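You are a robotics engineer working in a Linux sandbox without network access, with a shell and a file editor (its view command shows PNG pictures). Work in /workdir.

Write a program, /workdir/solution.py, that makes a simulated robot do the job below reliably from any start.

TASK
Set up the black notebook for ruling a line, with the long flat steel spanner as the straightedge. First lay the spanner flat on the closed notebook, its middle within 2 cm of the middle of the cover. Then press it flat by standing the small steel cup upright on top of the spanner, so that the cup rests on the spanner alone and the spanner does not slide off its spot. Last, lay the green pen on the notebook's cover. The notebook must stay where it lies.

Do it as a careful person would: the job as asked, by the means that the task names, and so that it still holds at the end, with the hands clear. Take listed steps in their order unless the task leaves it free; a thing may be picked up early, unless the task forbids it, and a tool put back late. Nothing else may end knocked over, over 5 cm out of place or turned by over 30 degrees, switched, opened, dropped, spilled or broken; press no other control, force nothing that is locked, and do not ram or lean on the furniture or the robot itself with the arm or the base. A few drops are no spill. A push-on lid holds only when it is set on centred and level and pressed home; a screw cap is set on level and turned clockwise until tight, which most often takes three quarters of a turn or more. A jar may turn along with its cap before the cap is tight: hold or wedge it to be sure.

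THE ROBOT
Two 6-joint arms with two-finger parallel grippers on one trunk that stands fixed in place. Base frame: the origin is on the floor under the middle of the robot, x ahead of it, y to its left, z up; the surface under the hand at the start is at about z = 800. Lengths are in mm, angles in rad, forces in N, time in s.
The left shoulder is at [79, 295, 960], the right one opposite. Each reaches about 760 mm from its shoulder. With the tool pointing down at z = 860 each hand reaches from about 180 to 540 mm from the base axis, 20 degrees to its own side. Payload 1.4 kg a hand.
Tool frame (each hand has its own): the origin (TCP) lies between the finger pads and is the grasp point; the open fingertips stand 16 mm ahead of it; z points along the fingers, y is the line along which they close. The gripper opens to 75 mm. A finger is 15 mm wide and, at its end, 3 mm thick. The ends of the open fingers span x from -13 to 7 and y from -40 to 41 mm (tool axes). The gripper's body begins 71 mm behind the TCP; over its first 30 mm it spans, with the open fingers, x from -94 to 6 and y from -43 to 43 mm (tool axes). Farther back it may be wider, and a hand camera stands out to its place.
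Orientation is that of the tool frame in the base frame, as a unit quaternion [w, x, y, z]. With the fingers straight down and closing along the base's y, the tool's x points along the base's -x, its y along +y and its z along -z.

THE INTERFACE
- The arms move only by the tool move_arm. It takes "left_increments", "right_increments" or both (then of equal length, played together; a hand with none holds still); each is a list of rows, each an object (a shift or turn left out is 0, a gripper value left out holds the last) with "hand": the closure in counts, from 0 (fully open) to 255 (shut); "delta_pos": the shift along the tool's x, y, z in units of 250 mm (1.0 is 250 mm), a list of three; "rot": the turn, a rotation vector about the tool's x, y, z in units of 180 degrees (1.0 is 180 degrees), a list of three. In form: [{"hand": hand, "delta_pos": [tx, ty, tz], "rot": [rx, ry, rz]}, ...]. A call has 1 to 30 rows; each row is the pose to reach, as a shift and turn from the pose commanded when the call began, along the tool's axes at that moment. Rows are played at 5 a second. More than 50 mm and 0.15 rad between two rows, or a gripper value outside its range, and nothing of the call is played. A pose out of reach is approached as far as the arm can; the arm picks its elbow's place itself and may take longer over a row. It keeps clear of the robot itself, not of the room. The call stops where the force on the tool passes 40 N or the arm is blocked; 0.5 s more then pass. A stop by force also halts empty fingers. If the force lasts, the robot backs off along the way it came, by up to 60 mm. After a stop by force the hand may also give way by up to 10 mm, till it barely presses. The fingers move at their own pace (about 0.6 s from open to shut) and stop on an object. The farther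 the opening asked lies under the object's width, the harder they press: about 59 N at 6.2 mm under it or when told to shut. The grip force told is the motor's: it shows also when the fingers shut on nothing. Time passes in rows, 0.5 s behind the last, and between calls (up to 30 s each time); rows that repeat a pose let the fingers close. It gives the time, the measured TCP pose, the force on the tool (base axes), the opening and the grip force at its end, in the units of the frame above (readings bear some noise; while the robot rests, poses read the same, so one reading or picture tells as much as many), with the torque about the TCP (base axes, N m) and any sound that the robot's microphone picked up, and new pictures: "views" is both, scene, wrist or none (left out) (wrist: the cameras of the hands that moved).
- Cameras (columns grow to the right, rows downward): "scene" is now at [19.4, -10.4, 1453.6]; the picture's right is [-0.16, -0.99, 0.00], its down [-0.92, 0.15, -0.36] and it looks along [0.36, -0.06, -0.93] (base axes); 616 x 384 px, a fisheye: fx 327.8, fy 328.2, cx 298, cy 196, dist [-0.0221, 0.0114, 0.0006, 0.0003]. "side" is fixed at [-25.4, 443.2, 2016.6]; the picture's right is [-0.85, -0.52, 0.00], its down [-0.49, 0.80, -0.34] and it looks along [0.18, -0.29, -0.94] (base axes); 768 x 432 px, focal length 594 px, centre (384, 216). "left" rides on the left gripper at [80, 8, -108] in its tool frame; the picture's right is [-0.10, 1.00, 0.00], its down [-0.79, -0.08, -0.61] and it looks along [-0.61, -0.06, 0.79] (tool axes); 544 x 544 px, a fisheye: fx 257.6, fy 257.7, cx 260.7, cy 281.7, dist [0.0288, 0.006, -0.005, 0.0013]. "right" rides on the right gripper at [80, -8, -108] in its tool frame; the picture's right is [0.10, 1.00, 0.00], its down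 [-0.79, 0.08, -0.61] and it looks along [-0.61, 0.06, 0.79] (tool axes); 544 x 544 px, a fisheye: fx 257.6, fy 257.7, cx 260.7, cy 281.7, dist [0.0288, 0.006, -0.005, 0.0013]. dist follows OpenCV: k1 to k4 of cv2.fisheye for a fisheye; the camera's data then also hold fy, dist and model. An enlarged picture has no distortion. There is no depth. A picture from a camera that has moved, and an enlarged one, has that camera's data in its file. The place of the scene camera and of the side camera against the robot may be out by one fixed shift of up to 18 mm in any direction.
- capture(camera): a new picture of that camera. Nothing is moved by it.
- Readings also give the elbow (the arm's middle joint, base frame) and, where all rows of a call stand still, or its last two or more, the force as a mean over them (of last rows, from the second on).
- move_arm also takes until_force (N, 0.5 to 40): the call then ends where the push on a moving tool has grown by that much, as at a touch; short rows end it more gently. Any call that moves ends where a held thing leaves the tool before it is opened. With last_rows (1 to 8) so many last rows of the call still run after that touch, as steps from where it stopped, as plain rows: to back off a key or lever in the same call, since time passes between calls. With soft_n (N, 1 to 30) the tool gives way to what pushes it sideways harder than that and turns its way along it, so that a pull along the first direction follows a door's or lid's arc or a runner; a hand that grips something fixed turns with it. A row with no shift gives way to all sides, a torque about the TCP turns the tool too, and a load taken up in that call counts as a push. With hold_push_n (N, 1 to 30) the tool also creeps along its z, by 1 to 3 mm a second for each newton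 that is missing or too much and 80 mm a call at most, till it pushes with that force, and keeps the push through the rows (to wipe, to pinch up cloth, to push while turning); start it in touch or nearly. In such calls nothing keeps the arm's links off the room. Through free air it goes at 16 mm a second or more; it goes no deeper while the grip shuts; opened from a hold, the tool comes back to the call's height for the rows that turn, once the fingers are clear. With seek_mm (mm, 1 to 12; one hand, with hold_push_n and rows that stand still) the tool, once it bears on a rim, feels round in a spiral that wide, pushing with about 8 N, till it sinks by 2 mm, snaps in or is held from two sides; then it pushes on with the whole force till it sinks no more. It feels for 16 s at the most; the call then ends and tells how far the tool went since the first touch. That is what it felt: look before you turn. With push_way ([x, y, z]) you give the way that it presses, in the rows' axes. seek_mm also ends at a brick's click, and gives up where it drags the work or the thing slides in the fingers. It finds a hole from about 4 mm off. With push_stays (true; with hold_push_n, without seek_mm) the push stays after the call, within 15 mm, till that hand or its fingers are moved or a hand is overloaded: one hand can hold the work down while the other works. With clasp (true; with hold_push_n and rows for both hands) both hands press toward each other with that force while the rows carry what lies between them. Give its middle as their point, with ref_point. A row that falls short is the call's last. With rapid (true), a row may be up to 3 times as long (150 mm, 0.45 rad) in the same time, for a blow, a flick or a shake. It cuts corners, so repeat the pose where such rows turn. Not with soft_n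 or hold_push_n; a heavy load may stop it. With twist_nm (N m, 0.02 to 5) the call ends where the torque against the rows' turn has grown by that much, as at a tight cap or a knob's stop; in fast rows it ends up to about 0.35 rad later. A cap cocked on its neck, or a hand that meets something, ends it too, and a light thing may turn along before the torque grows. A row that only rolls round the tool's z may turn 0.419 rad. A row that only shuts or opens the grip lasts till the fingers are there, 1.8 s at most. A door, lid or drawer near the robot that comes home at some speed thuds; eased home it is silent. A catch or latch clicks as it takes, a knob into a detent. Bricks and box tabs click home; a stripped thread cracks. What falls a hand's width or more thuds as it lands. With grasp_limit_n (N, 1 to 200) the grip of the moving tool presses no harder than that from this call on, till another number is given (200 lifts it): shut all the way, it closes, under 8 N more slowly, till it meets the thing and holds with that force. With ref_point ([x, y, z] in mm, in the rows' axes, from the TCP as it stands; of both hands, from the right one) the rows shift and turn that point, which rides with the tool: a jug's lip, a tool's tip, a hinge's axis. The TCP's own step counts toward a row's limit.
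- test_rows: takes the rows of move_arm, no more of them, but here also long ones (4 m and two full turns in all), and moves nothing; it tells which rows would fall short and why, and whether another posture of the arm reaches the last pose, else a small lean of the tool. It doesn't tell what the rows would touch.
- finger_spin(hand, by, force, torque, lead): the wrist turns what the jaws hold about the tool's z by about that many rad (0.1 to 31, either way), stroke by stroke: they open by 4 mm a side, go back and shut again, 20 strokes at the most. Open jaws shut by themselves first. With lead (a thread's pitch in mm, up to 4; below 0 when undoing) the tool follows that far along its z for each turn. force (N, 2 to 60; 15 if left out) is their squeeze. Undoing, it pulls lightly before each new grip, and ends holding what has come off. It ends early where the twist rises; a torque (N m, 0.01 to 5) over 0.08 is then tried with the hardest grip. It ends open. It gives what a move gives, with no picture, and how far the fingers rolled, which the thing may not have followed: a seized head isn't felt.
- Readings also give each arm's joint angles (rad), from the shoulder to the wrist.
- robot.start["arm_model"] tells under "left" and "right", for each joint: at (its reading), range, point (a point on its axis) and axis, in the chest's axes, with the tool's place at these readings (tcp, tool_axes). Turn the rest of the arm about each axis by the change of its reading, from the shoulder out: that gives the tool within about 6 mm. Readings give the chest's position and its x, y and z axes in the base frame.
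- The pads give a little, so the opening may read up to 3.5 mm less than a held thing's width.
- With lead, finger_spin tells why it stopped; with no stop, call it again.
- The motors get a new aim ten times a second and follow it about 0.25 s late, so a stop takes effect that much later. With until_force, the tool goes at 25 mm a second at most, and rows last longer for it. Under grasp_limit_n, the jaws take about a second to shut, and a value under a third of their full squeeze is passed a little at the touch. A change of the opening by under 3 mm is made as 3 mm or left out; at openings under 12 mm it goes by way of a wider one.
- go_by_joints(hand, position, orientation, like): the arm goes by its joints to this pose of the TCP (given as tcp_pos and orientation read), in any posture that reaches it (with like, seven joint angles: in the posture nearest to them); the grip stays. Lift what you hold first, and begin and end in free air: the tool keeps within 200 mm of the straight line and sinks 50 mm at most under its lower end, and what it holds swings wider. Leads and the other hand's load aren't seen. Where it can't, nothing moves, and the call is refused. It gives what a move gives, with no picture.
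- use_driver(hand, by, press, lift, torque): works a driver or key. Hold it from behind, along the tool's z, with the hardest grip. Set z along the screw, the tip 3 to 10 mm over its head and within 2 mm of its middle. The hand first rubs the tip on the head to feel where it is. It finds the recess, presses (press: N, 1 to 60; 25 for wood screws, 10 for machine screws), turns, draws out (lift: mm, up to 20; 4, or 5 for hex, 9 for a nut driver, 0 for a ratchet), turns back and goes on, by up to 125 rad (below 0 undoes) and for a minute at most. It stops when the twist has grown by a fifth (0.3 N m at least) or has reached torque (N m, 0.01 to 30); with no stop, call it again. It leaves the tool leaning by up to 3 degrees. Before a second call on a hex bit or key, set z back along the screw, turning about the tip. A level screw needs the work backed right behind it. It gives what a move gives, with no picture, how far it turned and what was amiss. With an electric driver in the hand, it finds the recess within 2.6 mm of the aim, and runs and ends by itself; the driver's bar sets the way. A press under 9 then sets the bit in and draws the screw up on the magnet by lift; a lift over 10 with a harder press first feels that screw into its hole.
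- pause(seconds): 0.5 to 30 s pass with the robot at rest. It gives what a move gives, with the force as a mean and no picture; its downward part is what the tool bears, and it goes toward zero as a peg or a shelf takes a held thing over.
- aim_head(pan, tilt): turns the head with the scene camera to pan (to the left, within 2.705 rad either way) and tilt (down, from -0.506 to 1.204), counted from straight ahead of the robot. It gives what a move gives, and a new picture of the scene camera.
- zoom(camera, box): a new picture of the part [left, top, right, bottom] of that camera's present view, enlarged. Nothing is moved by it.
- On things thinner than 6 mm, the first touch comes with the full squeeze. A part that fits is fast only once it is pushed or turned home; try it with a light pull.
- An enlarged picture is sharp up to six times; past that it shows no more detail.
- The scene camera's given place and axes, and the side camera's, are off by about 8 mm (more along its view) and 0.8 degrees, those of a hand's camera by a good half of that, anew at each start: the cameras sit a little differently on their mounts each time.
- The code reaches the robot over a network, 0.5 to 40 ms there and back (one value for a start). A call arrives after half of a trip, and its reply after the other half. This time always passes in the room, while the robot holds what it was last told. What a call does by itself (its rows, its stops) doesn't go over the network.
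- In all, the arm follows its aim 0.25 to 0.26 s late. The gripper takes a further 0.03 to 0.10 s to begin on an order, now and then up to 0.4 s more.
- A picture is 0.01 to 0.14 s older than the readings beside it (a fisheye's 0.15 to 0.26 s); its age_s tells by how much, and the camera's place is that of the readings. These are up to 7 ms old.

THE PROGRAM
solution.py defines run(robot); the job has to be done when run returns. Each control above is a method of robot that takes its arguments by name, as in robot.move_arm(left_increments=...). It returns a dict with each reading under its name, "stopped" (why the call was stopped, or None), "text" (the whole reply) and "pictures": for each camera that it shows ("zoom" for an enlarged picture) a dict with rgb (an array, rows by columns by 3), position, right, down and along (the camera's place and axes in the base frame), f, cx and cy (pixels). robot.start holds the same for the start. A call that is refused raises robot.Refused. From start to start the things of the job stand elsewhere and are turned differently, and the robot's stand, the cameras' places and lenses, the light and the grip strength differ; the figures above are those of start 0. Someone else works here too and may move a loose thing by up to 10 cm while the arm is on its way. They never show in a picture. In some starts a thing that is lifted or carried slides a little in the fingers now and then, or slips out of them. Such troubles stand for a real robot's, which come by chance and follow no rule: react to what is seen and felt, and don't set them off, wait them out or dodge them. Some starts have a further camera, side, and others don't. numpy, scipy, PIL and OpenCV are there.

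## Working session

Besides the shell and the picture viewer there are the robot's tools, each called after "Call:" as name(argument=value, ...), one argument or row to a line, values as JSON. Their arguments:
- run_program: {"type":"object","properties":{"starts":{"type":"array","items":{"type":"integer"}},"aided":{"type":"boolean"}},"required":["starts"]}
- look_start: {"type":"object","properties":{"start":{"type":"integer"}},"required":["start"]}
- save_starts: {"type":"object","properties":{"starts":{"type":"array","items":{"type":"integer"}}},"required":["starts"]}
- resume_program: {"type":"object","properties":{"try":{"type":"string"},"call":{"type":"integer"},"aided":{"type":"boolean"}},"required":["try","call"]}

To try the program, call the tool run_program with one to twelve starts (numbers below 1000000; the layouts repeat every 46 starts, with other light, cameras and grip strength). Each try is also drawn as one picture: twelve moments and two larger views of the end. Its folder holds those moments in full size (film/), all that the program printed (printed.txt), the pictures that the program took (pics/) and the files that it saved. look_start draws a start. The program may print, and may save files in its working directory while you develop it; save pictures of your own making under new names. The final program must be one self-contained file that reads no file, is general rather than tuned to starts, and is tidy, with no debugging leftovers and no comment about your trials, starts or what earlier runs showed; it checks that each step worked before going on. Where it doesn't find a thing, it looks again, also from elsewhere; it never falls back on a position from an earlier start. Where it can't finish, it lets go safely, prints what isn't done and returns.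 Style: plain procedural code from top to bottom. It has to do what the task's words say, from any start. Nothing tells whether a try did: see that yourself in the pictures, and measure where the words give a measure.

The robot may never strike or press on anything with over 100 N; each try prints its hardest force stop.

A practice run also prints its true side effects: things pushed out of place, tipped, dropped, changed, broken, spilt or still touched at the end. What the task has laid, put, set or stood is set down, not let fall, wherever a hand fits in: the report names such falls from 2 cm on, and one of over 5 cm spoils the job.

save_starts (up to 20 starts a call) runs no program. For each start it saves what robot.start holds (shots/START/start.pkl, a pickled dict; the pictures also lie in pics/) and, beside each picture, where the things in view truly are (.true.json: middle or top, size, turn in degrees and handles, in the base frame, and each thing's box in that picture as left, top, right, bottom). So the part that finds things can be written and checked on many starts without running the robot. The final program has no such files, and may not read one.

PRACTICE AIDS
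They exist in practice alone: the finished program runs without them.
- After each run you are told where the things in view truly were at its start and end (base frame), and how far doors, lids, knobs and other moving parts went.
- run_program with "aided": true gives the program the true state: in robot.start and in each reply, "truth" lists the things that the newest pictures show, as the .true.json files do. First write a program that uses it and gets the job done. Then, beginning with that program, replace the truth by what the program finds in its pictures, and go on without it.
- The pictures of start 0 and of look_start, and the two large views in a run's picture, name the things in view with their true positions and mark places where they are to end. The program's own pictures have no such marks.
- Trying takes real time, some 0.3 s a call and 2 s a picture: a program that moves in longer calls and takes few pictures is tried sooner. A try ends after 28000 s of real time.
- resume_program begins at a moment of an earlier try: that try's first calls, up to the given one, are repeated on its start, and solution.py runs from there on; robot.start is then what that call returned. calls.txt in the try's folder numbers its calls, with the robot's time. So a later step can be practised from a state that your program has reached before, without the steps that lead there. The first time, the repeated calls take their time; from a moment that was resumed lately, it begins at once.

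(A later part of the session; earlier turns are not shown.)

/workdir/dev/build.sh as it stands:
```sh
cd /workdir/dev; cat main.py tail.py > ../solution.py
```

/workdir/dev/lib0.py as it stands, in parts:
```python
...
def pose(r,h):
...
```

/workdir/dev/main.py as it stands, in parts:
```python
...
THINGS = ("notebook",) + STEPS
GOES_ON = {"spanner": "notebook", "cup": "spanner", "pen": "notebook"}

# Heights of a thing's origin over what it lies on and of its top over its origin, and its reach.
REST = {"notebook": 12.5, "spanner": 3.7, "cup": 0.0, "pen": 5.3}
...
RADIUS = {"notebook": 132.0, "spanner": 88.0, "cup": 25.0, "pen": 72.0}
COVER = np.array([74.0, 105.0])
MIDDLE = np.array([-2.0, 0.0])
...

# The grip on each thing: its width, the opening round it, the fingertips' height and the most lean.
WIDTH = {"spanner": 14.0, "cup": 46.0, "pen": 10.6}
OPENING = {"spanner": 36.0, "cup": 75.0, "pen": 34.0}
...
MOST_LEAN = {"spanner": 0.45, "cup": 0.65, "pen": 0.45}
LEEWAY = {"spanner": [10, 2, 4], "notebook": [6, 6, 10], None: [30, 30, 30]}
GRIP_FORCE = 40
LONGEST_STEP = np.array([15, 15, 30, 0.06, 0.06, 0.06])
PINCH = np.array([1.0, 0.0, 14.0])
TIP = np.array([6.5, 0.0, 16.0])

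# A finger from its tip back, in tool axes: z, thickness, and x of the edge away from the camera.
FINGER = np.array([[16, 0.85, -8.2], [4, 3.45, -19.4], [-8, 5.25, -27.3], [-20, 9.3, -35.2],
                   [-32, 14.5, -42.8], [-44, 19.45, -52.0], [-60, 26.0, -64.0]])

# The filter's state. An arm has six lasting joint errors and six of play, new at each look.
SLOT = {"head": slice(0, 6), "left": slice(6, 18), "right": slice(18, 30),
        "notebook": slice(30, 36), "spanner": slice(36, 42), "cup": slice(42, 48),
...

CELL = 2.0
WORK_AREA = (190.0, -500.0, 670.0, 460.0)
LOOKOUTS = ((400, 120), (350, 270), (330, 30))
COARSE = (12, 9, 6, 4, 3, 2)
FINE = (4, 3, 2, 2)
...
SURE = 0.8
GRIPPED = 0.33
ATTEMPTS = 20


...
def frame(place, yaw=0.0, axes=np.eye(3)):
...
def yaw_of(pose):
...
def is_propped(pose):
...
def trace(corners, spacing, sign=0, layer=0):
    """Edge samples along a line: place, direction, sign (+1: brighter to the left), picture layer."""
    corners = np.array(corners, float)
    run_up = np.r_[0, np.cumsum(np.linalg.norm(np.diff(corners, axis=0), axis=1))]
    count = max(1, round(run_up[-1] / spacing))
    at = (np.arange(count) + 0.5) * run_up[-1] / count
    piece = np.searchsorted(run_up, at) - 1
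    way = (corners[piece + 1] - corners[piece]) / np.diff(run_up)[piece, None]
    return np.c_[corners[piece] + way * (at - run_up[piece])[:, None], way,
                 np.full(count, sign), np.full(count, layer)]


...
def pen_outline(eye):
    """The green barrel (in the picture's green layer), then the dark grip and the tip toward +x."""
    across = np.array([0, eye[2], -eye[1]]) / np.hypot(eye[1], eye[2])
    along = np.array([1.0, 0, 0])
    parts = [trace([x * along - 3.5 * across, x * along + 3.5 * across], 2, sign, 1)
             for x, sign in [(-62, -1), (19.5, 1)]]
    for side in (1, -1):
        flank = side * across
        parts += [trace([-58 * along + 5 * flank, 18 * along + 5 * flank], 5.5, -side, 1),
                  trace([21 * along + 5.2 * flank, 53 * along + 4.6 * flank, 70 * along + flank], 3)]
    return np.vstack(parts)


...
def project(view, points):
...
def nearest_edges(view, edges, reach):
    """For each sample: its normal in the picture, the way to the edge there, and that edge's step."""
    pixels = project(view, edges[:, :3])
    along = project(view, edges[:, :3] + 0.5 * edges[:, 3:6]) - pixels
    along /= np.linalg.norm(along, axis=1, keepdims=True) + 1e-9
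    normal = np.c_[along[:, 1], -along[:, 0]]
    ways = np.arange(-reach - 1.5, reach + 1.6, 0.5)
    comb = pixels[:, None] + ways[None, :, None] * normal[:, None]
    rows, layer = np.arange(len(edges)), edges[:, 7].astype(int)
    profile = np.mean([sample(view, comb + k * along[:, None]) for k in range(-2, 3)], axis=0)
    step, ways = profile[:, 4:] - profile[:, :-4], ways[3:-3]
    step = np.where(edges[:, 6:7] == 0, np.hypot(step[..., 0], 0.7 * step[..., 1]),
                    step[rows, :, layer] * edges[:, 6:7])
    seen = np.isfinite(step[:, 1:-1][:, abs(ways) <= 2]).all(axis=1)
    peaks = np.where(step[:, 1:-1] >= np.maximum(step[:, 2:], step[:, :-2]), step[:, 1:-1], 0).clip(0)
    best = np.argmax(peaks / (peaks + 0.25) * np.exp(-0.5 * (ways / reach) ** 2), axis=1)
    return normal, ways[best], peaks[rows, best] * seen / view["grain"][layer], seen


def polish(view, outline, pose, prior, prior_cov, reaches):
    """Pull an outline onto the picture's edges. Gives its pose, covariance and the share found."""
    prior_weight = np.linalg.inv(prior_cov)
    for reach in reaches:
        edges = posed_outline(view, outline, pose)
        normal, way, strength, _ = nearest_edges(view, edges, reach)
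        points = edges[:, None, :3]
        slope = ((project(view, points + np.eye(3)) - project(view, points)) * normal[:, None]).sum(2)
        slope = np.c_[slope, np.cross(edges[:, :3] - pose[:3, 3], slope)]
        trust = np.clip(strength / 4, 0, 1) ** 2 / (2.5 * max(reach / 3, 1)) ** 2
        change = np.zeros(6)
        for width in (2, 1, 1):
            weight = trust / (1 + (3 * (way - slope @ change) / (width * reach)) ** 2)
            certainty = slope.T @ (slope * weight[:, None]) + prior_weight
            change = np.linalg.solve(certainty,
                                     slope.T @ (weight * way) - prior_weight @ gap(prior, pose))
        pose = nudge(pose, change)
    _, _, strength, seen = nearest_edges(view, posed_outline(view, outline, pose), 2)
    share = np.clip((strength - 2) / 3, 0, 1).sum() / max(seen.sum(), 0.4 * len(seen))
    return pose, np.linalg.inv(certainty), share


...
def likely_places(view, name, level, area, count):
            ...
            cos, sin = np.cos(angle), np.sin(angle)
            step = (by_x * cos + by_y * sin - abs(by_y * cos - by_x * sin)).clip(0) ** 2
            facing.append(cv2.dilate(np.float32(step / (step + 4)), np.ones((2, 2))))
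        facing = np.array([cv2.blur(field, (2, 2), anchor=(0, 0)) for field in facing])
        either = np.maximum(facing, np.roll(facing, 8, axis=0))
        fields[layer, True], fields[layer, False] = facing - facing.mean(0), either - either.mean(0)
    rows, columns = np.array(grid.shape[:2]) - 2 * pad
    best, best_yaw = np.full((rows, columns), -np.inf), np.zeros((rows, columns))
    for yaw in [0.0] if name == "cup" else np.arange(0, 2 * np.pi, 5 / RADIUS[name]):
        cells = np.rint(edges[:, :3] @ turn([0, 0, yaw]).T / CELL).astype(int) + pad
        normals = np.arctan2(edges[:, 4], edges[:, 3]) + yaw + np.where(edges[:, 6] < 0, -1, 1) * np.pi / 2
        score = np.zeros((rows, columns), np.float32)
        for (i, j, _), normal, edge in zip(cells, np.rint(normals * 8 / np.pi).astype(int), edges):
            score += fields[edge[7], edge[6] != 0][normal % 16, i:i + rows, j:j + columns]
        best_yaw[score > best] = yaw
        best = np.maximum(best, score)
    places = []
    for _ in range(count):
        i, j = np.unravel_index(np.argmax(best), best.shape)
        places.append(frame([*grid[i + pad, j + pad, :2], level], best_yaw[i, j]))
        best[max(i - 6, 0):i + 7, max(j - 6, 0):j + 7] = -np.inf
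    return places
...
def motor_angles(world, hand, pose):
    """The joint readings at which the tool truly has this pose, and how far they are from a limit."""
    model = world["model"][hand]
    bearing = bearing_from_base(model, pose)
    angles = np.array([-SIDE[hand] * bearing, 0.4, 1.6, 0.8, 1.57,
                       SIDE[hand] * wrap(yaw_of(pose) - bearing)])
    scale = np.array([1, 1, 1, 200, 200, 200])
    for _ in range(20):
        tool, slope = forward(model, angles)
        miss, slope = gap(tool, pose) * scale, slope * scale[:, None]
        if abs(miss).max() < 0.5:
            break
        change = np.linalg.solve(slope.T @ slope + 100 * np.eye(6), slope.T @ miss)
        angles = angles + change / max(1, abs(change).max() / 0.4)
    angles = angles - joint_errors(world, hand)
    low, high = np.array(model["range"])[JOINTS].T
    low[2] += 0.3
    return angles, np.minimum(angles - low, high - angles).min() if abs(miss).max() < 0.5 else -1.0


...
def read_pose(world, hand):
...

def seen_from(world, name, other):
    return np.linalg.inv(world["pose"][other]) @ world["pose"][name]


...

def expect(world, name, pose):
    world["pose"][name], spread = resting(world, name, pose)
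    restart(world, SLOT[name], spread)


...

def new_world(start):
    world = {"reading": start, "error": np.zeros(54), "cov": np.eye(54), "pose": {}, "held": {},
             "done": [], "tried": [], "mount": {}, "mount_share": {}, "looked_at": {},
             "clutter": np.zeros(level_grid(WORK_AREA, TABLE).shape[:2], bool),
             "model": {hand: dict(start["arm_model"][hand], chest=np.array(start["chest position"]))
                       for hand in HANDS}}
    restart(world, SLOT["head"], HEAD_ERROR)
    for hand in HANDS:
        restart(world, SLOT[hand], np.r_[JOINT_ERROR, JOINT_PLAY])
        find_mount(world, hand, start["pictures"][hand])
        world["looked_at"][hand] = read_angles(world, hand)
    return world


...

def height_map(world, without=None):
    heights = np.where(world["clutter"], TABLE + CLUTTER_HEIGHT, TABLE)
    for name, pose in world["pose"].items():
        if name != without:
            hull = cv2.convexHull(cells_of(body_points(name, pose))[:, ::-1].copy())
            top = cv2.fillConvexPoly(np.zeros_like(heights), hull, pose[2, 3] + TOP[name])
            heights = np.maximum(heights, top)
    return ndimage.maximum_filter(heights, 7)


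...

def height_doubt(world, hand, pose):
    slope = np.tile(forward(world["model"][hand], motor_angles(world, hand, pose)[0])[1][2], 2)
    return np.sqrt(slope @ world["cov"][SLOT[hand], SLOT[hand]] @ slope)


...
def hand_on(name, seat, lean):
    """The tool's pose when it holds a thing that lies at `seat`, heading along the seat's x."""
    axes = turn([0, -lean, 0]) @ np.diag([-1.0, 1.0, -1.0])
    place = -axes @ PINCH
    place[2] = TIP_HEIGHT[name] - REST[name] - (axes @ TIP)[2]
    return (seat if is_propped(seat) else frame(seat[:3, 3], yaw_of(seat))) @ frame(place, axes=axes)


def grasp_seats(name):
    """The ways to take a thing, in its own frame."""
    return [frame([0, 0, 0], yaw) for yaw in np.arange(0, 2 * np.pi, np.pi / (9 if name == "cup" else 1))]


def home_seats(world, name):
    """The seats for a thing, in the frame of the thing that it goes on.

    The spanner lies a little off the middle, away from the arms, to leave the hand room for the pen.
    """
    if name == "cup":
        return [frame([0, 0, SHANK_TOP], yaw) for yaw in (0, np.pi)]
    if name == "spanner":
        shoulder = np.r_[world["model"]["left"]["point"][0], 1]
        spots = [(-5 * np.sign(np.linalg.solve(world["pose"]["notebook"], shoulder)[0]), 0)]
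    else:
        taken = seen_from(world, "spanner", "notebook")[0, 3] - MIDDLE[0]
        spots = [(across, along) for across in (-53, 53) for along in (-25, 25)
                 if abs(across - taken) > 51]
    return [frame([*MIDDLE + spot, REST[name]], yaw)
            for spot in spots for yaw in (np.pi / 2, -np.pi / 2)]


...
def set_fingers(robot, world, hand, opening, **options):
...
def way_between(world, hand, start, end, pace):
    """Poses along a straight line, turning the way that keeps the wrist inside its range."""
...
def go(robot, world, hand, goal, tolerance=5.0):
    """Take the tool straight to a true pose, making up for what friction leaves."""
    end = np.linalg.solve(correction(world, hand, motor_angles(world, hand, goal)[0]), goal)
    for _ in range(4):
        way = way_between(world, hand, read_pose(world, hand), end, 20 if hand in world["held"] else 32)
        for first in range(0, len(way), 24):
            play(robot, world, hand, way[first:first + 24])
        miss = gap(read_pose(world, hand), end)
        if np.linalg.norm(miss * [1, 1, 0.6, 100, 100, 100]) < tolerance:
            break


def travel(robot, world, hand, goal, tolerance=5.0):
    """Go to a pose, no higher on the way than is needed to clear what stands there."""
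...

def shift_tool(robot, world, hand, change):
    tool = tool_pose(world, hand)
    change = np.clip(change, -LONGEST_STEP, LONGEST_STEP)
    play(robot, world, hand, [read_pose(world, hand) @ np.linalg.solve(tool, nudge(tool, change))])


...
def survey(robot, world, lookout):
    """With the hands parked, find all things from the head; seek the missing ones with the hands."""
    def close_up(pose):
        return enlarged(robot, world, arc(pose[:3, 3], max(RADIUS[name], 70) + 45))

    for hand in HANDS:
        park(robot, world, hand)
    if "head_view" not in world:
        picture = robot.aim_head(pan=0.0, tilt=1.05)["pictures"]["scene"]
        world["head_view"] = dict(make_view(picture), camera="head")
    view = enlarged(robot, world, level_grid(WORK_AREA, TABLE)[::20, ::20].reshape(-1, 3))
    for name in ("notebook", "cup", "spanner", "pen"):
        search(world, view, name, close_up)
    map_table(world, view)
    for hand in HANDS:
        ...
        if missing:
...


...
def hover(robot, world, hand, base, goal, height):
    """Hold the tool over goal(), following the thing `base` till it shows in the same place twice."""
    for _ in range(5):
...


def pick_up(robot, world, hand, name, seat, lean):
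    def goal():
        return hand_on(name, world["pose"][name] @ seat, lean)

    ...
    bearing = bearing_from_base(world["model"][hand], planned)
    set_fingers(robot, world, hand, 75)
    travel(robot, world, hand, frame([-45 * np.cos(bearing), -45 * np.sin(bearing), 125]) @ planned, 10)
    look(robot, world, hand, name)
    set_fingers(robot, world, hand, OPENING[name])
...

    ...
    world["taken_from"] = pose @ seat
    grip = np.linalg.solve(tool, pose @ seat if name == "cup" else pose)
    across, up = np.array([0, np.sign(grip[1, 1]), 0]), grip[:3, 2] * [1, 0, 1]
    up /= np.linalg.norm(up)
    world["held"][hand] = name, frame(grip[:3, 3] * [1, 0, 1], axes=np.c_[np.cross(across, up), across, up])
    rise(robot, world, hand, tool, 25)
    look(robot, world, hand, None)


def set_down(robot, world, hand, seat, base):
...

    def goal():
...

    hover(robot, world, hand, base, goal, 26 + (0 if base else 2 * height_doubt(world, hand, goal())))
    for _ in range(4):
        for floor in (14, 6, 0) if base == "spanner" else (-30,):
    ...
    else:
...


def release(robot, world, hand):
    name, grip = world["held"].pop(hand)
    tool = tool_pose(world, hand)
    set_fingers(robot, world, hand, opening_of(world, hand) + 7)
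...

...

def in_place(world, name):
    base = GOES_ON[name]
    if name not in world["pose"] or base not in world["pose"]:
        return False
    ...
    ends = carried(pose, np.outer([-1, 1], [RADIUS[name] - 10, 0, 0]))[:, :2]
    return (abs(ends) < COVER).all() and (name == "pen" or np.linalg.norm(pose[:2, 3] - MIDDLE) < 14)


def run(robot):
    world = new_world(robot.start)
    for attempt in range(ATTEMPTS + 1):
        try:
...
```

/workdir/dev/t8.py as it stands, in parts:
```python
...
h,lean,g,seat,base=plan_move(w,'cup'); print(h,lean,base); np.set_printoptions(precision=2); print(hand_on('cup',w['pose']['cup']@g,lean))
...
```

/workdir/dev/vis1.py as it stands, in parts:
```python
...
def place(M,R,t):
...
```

```bash
cd /workdir/dev; python - <<'E'
s=open('main.py').read()
def rep(a,b):
    global s
    assert s.count(a)==1,(s.count(a),a); s=s.replace(a,b)
rep('"""Edge samples along a line: place, direction, sign (+1: brighter to the left), picture layer."""',
    '"""Edge samples along a line: place, direction, sign (+1: brighter to the left), layer."""')
rep('''        parts += [trace([-58 * along + 5 * flank, 18 * along + 5 * flank], 5.5, -side, 1),
                  trace([21 * along + 5.2 * flank, 53 * along + 4.6 * flank, 70 * along + flank], 3)]
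''','''        barrel = [-58 * along + 5 * flank, 18 * along + 5 * flank]
        nose = [21 * along + 5.2 * flank, 53 * along + 4.6 * flank, 70 * along + flank]
        parts += [trace(barrel, 5.5, -side, 1), trace(nose, 3)]
''')
rep('''"""For each sample: its normal in the picture, the way to the edge there, and that edge's step."""''',
    '''"""For each sample: its normal, the way to the edge there, that edge's step, and if it shows."""''')
rep('''    seen = np.isfinite(step[:, 1:-1][:, abs(ways) <= 2]).all(axis=1)
    peaks = np.where(step[:, 1:-1] >= np.maximum(step[:, 2:], step[:, :-2]), step[:, 1:-1], 0).clip(0)
''','''    step, beside = step[:, 1:-1], np.maximum(step[:, 2:], step[:, :-2])
    seen = np.isfinite(step[:, abs(ways) <= 2]).all(axis=1)
    peaks = np.where(step >= beside, step, 0).clip(0)
''')
rep('''        slope = ((project(view, points + np.eye(3)) - project(view, points)) * normal[:, None]).sum(2)
''','''        shifts = project(view, points + np.eye(3)) - project(view, points)
        slope = (shifts * normal[:, None]).sum(axis=2)
''')
rep('''    for yaw in [0.0] if name == "cup" else np.arange(0, 2 * np.pi, 5 / RADIUS[name]):
''','''    bearings = np.arctan2(edges[:, 4], edges[:, 3]) + np.where(edges[:, 6] < 0, -1, 1) * np.pi / 2
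    for yaw in [0.0] if name == "cup" else np.arange(0, 2 * np.pi, 5 / RADIUS[name]):
''')
rep('''        normals = np.arctan2(edges[:, 4], edges[:, 3]) + yaw + np.where(edges[:, 6] < 0, -1, 1) * np.pi / 2
''','''        normals = np.rint((bearings + yaw) * 8 / np.pi).astype(int) % 16
''')
rep('''zip(cells, np.rint(normals * 8 / np.pi).astype(int), edges):''','''zip(cells, normals, edges):''')
rep('''[normal % 16, i:i''','''[normal, i:i''')
rep('''"""The joint readings at which the tool truly has this pose, and how far they are from a limit."""''',
    '''"""The joint readings at which the tool truly has this pose, and their margin to a limit."""''')
rep('''    return (seat if is_propped(seat) else frame(seat[:3, 3], yaw_of(seat))) @ frame(place, axes=axes)
''','''    if not is_propped(seat):
        seat = frame(seat[:3, 3], yaw_of(seat))
    return seat @ frame(place, axes=axes)
''')
rep('''    return [frame([0, 0, 0], yaw) for yaw in np.arange(0, 2 * np.pi, np.pi / (9 if name == "cup" else 1))]
''','''    count = 18 if name == "cup" else 2
    return [frame([0, 0, 0], 2 * np.pi * step / count) for step in range(count)]
''')
rep('''    The spanner lies a little off the middle, away from the arms, to leave the hand room for the pen.
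''','''    The spanner lies a little off the middle, away from the arms, to leave room for laying the pen.
''')
rep('''    for _ in range(4):
        way = way_between(world, hand, read_pose(world, hand), end, 20 if hand in world["held"] else 32)
''','''    pace = 20 if hand in world["held"] else 32
    for _ in range(4):
        way = way_between(world, hand, read_pose(world, hand), end, pace)
''')
rep('''"""With the hands parked, find all things from the head; seek the missing ones with the hands."""''',
    '''"""Park the hands and find all things from the head; seek missing ones with the hands."""''')
rep('''"""Hold the tool over goal(), following the thing `base` till it shows in the same place twice."""''',
    '''"""Hold the tool over goal(), following the thing `base` till a look shows it right there."""''')
rep('''    set_fingers(robot, world, hand, 75)
    travel(robot, world, hand, frame([-45 * np.cos(bearing), -45 * np.sin(bearing), 125]) @ planned, 10)
''','''    overlook = frame([-45 * np.cos(bearing), -45 * np.sin(bearing), 125]) @ planned
    set_fingers(robot, world, hand, 75)
    travel(robot, world, hand, overlook, 10)
''')
rep('''    grip = np.linalg.solve(tool, pose @ seat if name == "cup" else pose)
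    across, up = np.array([0, np.sign(grip[1, 1]), 0]), grip[:3, 2] * [1, 0, 1]
    up /= np.linalg.norm(up)
    world["held"][hand] = name, frame(grip[:3, 3] * [1, 0, 1], axes=np.c_[np.cross(across, up), across, up])
''','''    grip = np.linalg.solve(tool, pose @ seat if name == "cup" else pose)
    world["held"][hand] = name, squared_up(grip)
''')
rep('''def pick_up(robot, world, hand, name, seat, lean):
''','''def squared_up(grip):
    """A thing's pose in the tool's frame once the fingers have centred it and turned it true."""
    across, up = np.array([0, np.sign(grip[1, 1]), 0]), grip[:3, 2] * [1, 0, 1]
    up /= np.linalg.norm(up)
    return frame(grip[:3, 3] * [1, 0, 1], axes=np.c_[np.cross(across, up), across, up])


def pick_up(robot, world, hand, name, seat, lean):
    """Take a thing at this seat, checking its place on the way down and the grip after the lift."""
''')
rep('''    hover(robot, world, hand, base, goal, 26 + (0 if base else 2 * height_doubt(world, hand, goal())))
''','''    doubt = 0 if base else height_doubt(world, hand, goal())
    hover(robot, world, hand, base, goal, 26 + 2 * doubt)
''')
rep('''    return (abs(ends) < COVER).all() and (name == "pen" or np.linalg.norm(pose[:2, 3] - MIDDLE) < 14)
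''','''    centred = np.linalg.norm(pose[:2, 3] - MIDDLE) < 14
    return (abs(ends) < COVER).all() and (centred or name == "pen")
''')
rep('''def in_place(world, name):
''','''def in_place(world, name):
    """Whether a thing was last seen where the job wants it."""
''')
rep('''def release(robot, world, hand):
''','''def release(robot, world, hand):
    """Open the fingers, a little at first, and draw them up off the thing."""
''')
rep('''def shift_tool(robot, world, hand, change):
''','''def shift_tool(robot, world, hand, change):
    """One short step of the tool, given in the room's true axes."""
''')
rep('''def seen_from(world, name, other):
''','''def seen_from(world, name, other):
    """A thing's pose in the frame of another."""
''')
rep('''def expect(world, name, pose):
''','''def expect(world, name, pose):
    """Enter a thing anew, lying about here."""
''')
rep('''def height_map(world, without=None):
''','''def height_map(world, without=None):
    """The height of what stands on each cell of the table, with a margin round it."""
''')
rep('''def height_doubt(world, hand, pose):
''','''def height_doubt(world, hand, pose):
    """How far the tool's true height may be out at this pose."""
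''')
rep('''def new_world(start):
''','''def new_world(start):
    """All that the program knows: readings, the filter, the things' poses, what is held and done."""
'''.replace("All that the program knows: readings, the filter, the things' poses, what is held and done.","All that is known: readings, the filter, the things' poses, what is held and done."))
rep('''def run(robot):
''','''def run(robot):
    """Survey, undo the steps that no longer hold, and make the next move, till all is in place."""
'''.replace("undo the steps that no longer hold","strike off steps that no longer hold").replace(", and make the next move, till all is in place",", make the next move; till all is done"))
rep('''CELL = 2.0
WORK_AREA = (190.0, -500.0, 670.0, 460.0)
LOOKOUTS = ((400, 120), (350, 270), (330, 30))
COARSE''','''# The table as a grid, and the spots from which the left hand (mirrored: the right) seeks a thing.
CELL = 2.0
WORK_AREA = (190.0, -500.0, 670.0, 460.0)
LOOKOUTS = ((400, 120), (350, 270), (330, 30))

# How far a fit seeks edges in each round (pixels), and the share of an outline that has to show.
COARSE''')
rep('''GRIPPED = 0.33
ATTEMPTS = 20
''','''GRIPPED = 0.33
''')
rep('''GOES_ON = {"spanner": "notebook", "cup": "spanner", "pen": "notebook"}
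''','''GOES_ON = {"spanner": "notebook", "cup": "spanner", "pen": "notebook"}
ATTEMPTS = 20
''')
rep('''# The grip on each thing: its width, the opening round it, the fingertips' height and the most lean.
''','''# The grip on each thing: its width, the openings round it, the fingertips' height, the most lean.
''')
rep('''LEEWAY = {"spanner": [10, 2, 4], "notebook": [6, 6, 10], None: [30, 30, 30]}
GRIP_FORCE = 40
LONGEST_STEP = np.array([15, 15, 30, 0.06, 0.06, 0.06])
PINCH = np.array([1.0, 0.0, 14.0])
TIP = np.array([6.5, 0.0, 16.0])

# A finger from its tip back, in tool axes: z, thickness, and x of the edge away from the camera.
''','''GRIP_FORCE = 40

# How far off its seat a thing may be let go: on the spanner, on the notebook, on the table.
LEEWAY = {"spanner": [10, 2, 4], "notebook": [6, 6, 10], None: [30, 30, 30]}
LONGEST_STEP = np.array([15, 15, 30, 0.06, 0.06, 0.06])

# In tool axes: where the fingers pinch, their foremost corner, and a finger from its tip back
# (z, thickness, and x of the edge away from the camera).
PINCH = np.array([1.0, 0.0, 14.0])
TIP = np.array([6.5, 0.0, 16.0])
''')
open('main.py','w').write(s)
E
awk 'length>100{print FILENAME":"FNR": "length": "$0}' main.py; python t8.py | grep -v "^\[ar"; sh build.sh; sed -n 1,66p main.py; tail -32 main.py
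```

```text
notebook True 0.7737138060821454 [417.  135.5 812.5] 0.20477568328242993 [417.  135.5 832.5] 1.3380515575408936
cup True 0.9582274811128122 [452.5  23.8 807.6] 23.378982166348738 [455.1  16.3 826. ] 0.14837861061096191
cup True 0.9766177247717829 [453.8  23.5 807.4] 23.401817004646695 [456.4  16.  825.8] 0.14865469932556152
spanner True 0.98989898989899 [428.2 138.5 816.3] 0.5437858076551041 [428.  138.5 836.3] 0.43863511085510254
pen True 0.938749116038686 [ 421.3 -213.8  805.3] 0.11283716432644893 [ 421.4 -213.8  825.3] 0.36478447914123535
left 0.65 spanner
[[ -0.27   0.96   0.04 457.66]
 [  0.93   0.27  -0.24  17.63]
 [ -0.24  -0.03  -0.97 841.53]
 [  0.     0.     0.     1.  ]]
"""Lay the spanner on the notebook, stand the cup on the spanner, then lay the pen on the cover.

Things are found by fitting their outlines to the edges in a picture. One Kalman filter holds their
poses together with the errors of the head camera and of the arms' joints, so each look also tells
where a hand truly is. Heights are felt by touch. Poses are 4 x 4 matrices in mm; a small change of
a pose is six numbers, a shift and a turn about the pose's own origin.
"""
import cv2
import numpy as np
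from scipy import linalg, ndimage

TABLE = 800.0
HANDS = ("left", "right")
SIDE = {"left": 1, "right": -1}
STEPS = ("spanner", "cup", "pen")
THINGS = ("notebook",) + STEPS
GOES_ON = {"spanner": "notebook", "cup": "spanner", "pen": "notebook"}
ATTEMPTS = 20

# Heights of a thing's origin over what it lies on and of its top over its origin, and its reach.
REST = {"notebook": 12.5, "spanner": 3.7, "cup": 0.0, "pen": 5.3}
TOP = {"notebook": 1.0, "spanner": 5.5, "cup": 40.0, "pen": 6.0}
RADIUS = {"notebook": 132.0, "spanner": 88.0, "cup": 25.0, "pen": 72.0}
COVER = np.array([74.0, 105.0])
MIDDLE = np.array([-2.0, 0.0])
SHANK_TOP = 2.0
CLUTTER_HEIGHT = 70.0

# The grip on each thing: its width, the openings round it, the fingertips' height, the most lean.
WIDTH = {"spanner": 14.0, "cup": 46.0, "pen": 10.6}
OPENING = {"spanner": 36.0, "cup": 75.0, "pen": 34.0}
RELEASE = {"spanner": 34.0, "cup": 75.0, "pen": 27.0}
TIP_HEIGHT = {"spanner": 1.0, "cup": 17.0, "pen": 1.0}
MOST_LEAN = {"spanner": 0.45, "cup": 0.65, "pen": 0.45}
GRIP_FORCE = 40

# How far off its seat a thing may be let go: on the spanner, on the notebook, on the table.
LEEWAY = {"spanner": [10, 2, 4], "notebook": [6, 6, 10], None: [30, 30, 30]}
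LONGEST_STEP = np.array([15, 15, 30, 0.06, 0.06, 0.06])

# In tool axes: where the fingers pinch, their foremost corner, and a finger from its tip back
# (z, thickness, and x of the edge away from the camera).
PINCH = np.array([1.0, 0.0, 14.0])
TIP = np.array([6.5, 0.0, 16.0])
FINGER = np.array([[16, 0.85, -8.2], [4, 3.45, -19.4], [-8, 5.25, -27.3], [-20, 9.3, -35.2],
                   [-32, 14.5, -42.8], [-44, 19.45, -52.0], [-60, 26.0, -64.0]])

# The filter's state. An arm has six lasting joint errors and six of play, new at each look.
SLOT = {"head": slice(0, 6), "left": slice(6, 18), "right": slice(18, 30),
        "notebook": slice(30, 36), "spanner": slice(36, 42), "cup": slice(42, 48),
        "pen": slice(48, 54)}
HEAD_ERROR = np.array([11, 11, 13, 0.011, 0.011, 0.011])
JOINT_ERROR = np.radians([1.7] * 6)
JOINT_PLAY = np.radians([0.5, 0.35, 0.35, 0.4, 0.4, 0.4])
JOINTS = [0, 1, 3, 4, 5, 6]

# The table as a grid, and the spots from which the left hand (mirrored: the right) seeks a thing.
CELL = 2.0
WORK_AREA = (190.0, -500.0, 670.0, 460.0)
LOOKOUTS = ((400, 120), (350, 270), (330, 30))

# How far a fit seeks edges in each round (pixels), and the share of an outline that has to show.
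COARSE = (12, 9, 6, 4, 3, 2)
FINE = (4, 3, 2, 2)
FOUND = {"notebook": 0.47, "spanner": 0.72, "cup": 0.62, "pen": 0.7}
SURE = 0.8
    ends = carried(pose, np.outer([-1, 1], [RADIUS[name] - 10, 0, 0]))[:, :2]
    centred = np.linalg.norm(pose[:2, 3] - MIDDLE) < 14
    return (abs(ends) < COVER).all() and (centred or name == "pen")


def run(robot):
    """Survey, strike off steps that no longer hold, make the next move; till all is done."""
    world = new_world(robot.start)
    for attempt in range(ATTEMPTS + 1):
        try:
            survey(robot, world, LOOKOUTS[attempt % len(LOOKOUTS)])
            while not all(in_place(world, name) for name in world["done"]):
                print(f"the {world['done'].pop()} has to be done again")
            if len(world["done"]) == len(STEPS) or attempt == ATTEMPTS:
                break
            name = STEPS[len(world["done"])]
            if name not in world["pose"] or "notebook" not in world["pose"]:
                raise RuntimeError(f"the {name} or the notebook is not found")
            in_the_way = name == "spanner" and in_place(world, "cup")
            name = "cup" if in_the_way else name
            hand, lean, grasp, seat, base = plan_move(world, name, aside=in_the_way)
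            world["tried"].append((name, hand, lean))
            pick_up(robot, world, hand, name, grasp, lean)
            set_down(robot, world, hand, seat, base)
            if base:
                world["done"].append(name)
        except (RuntimeError, robot.Refused) as trouble:
            print(trouble)
            for hand in HANDS:
                get_clear(robot, world, hand)
    left_over = STEPS[len(world["done"]):]
    print("Not put in place: " + ", ".join(left_over) if left_over else "The job is done.")
```

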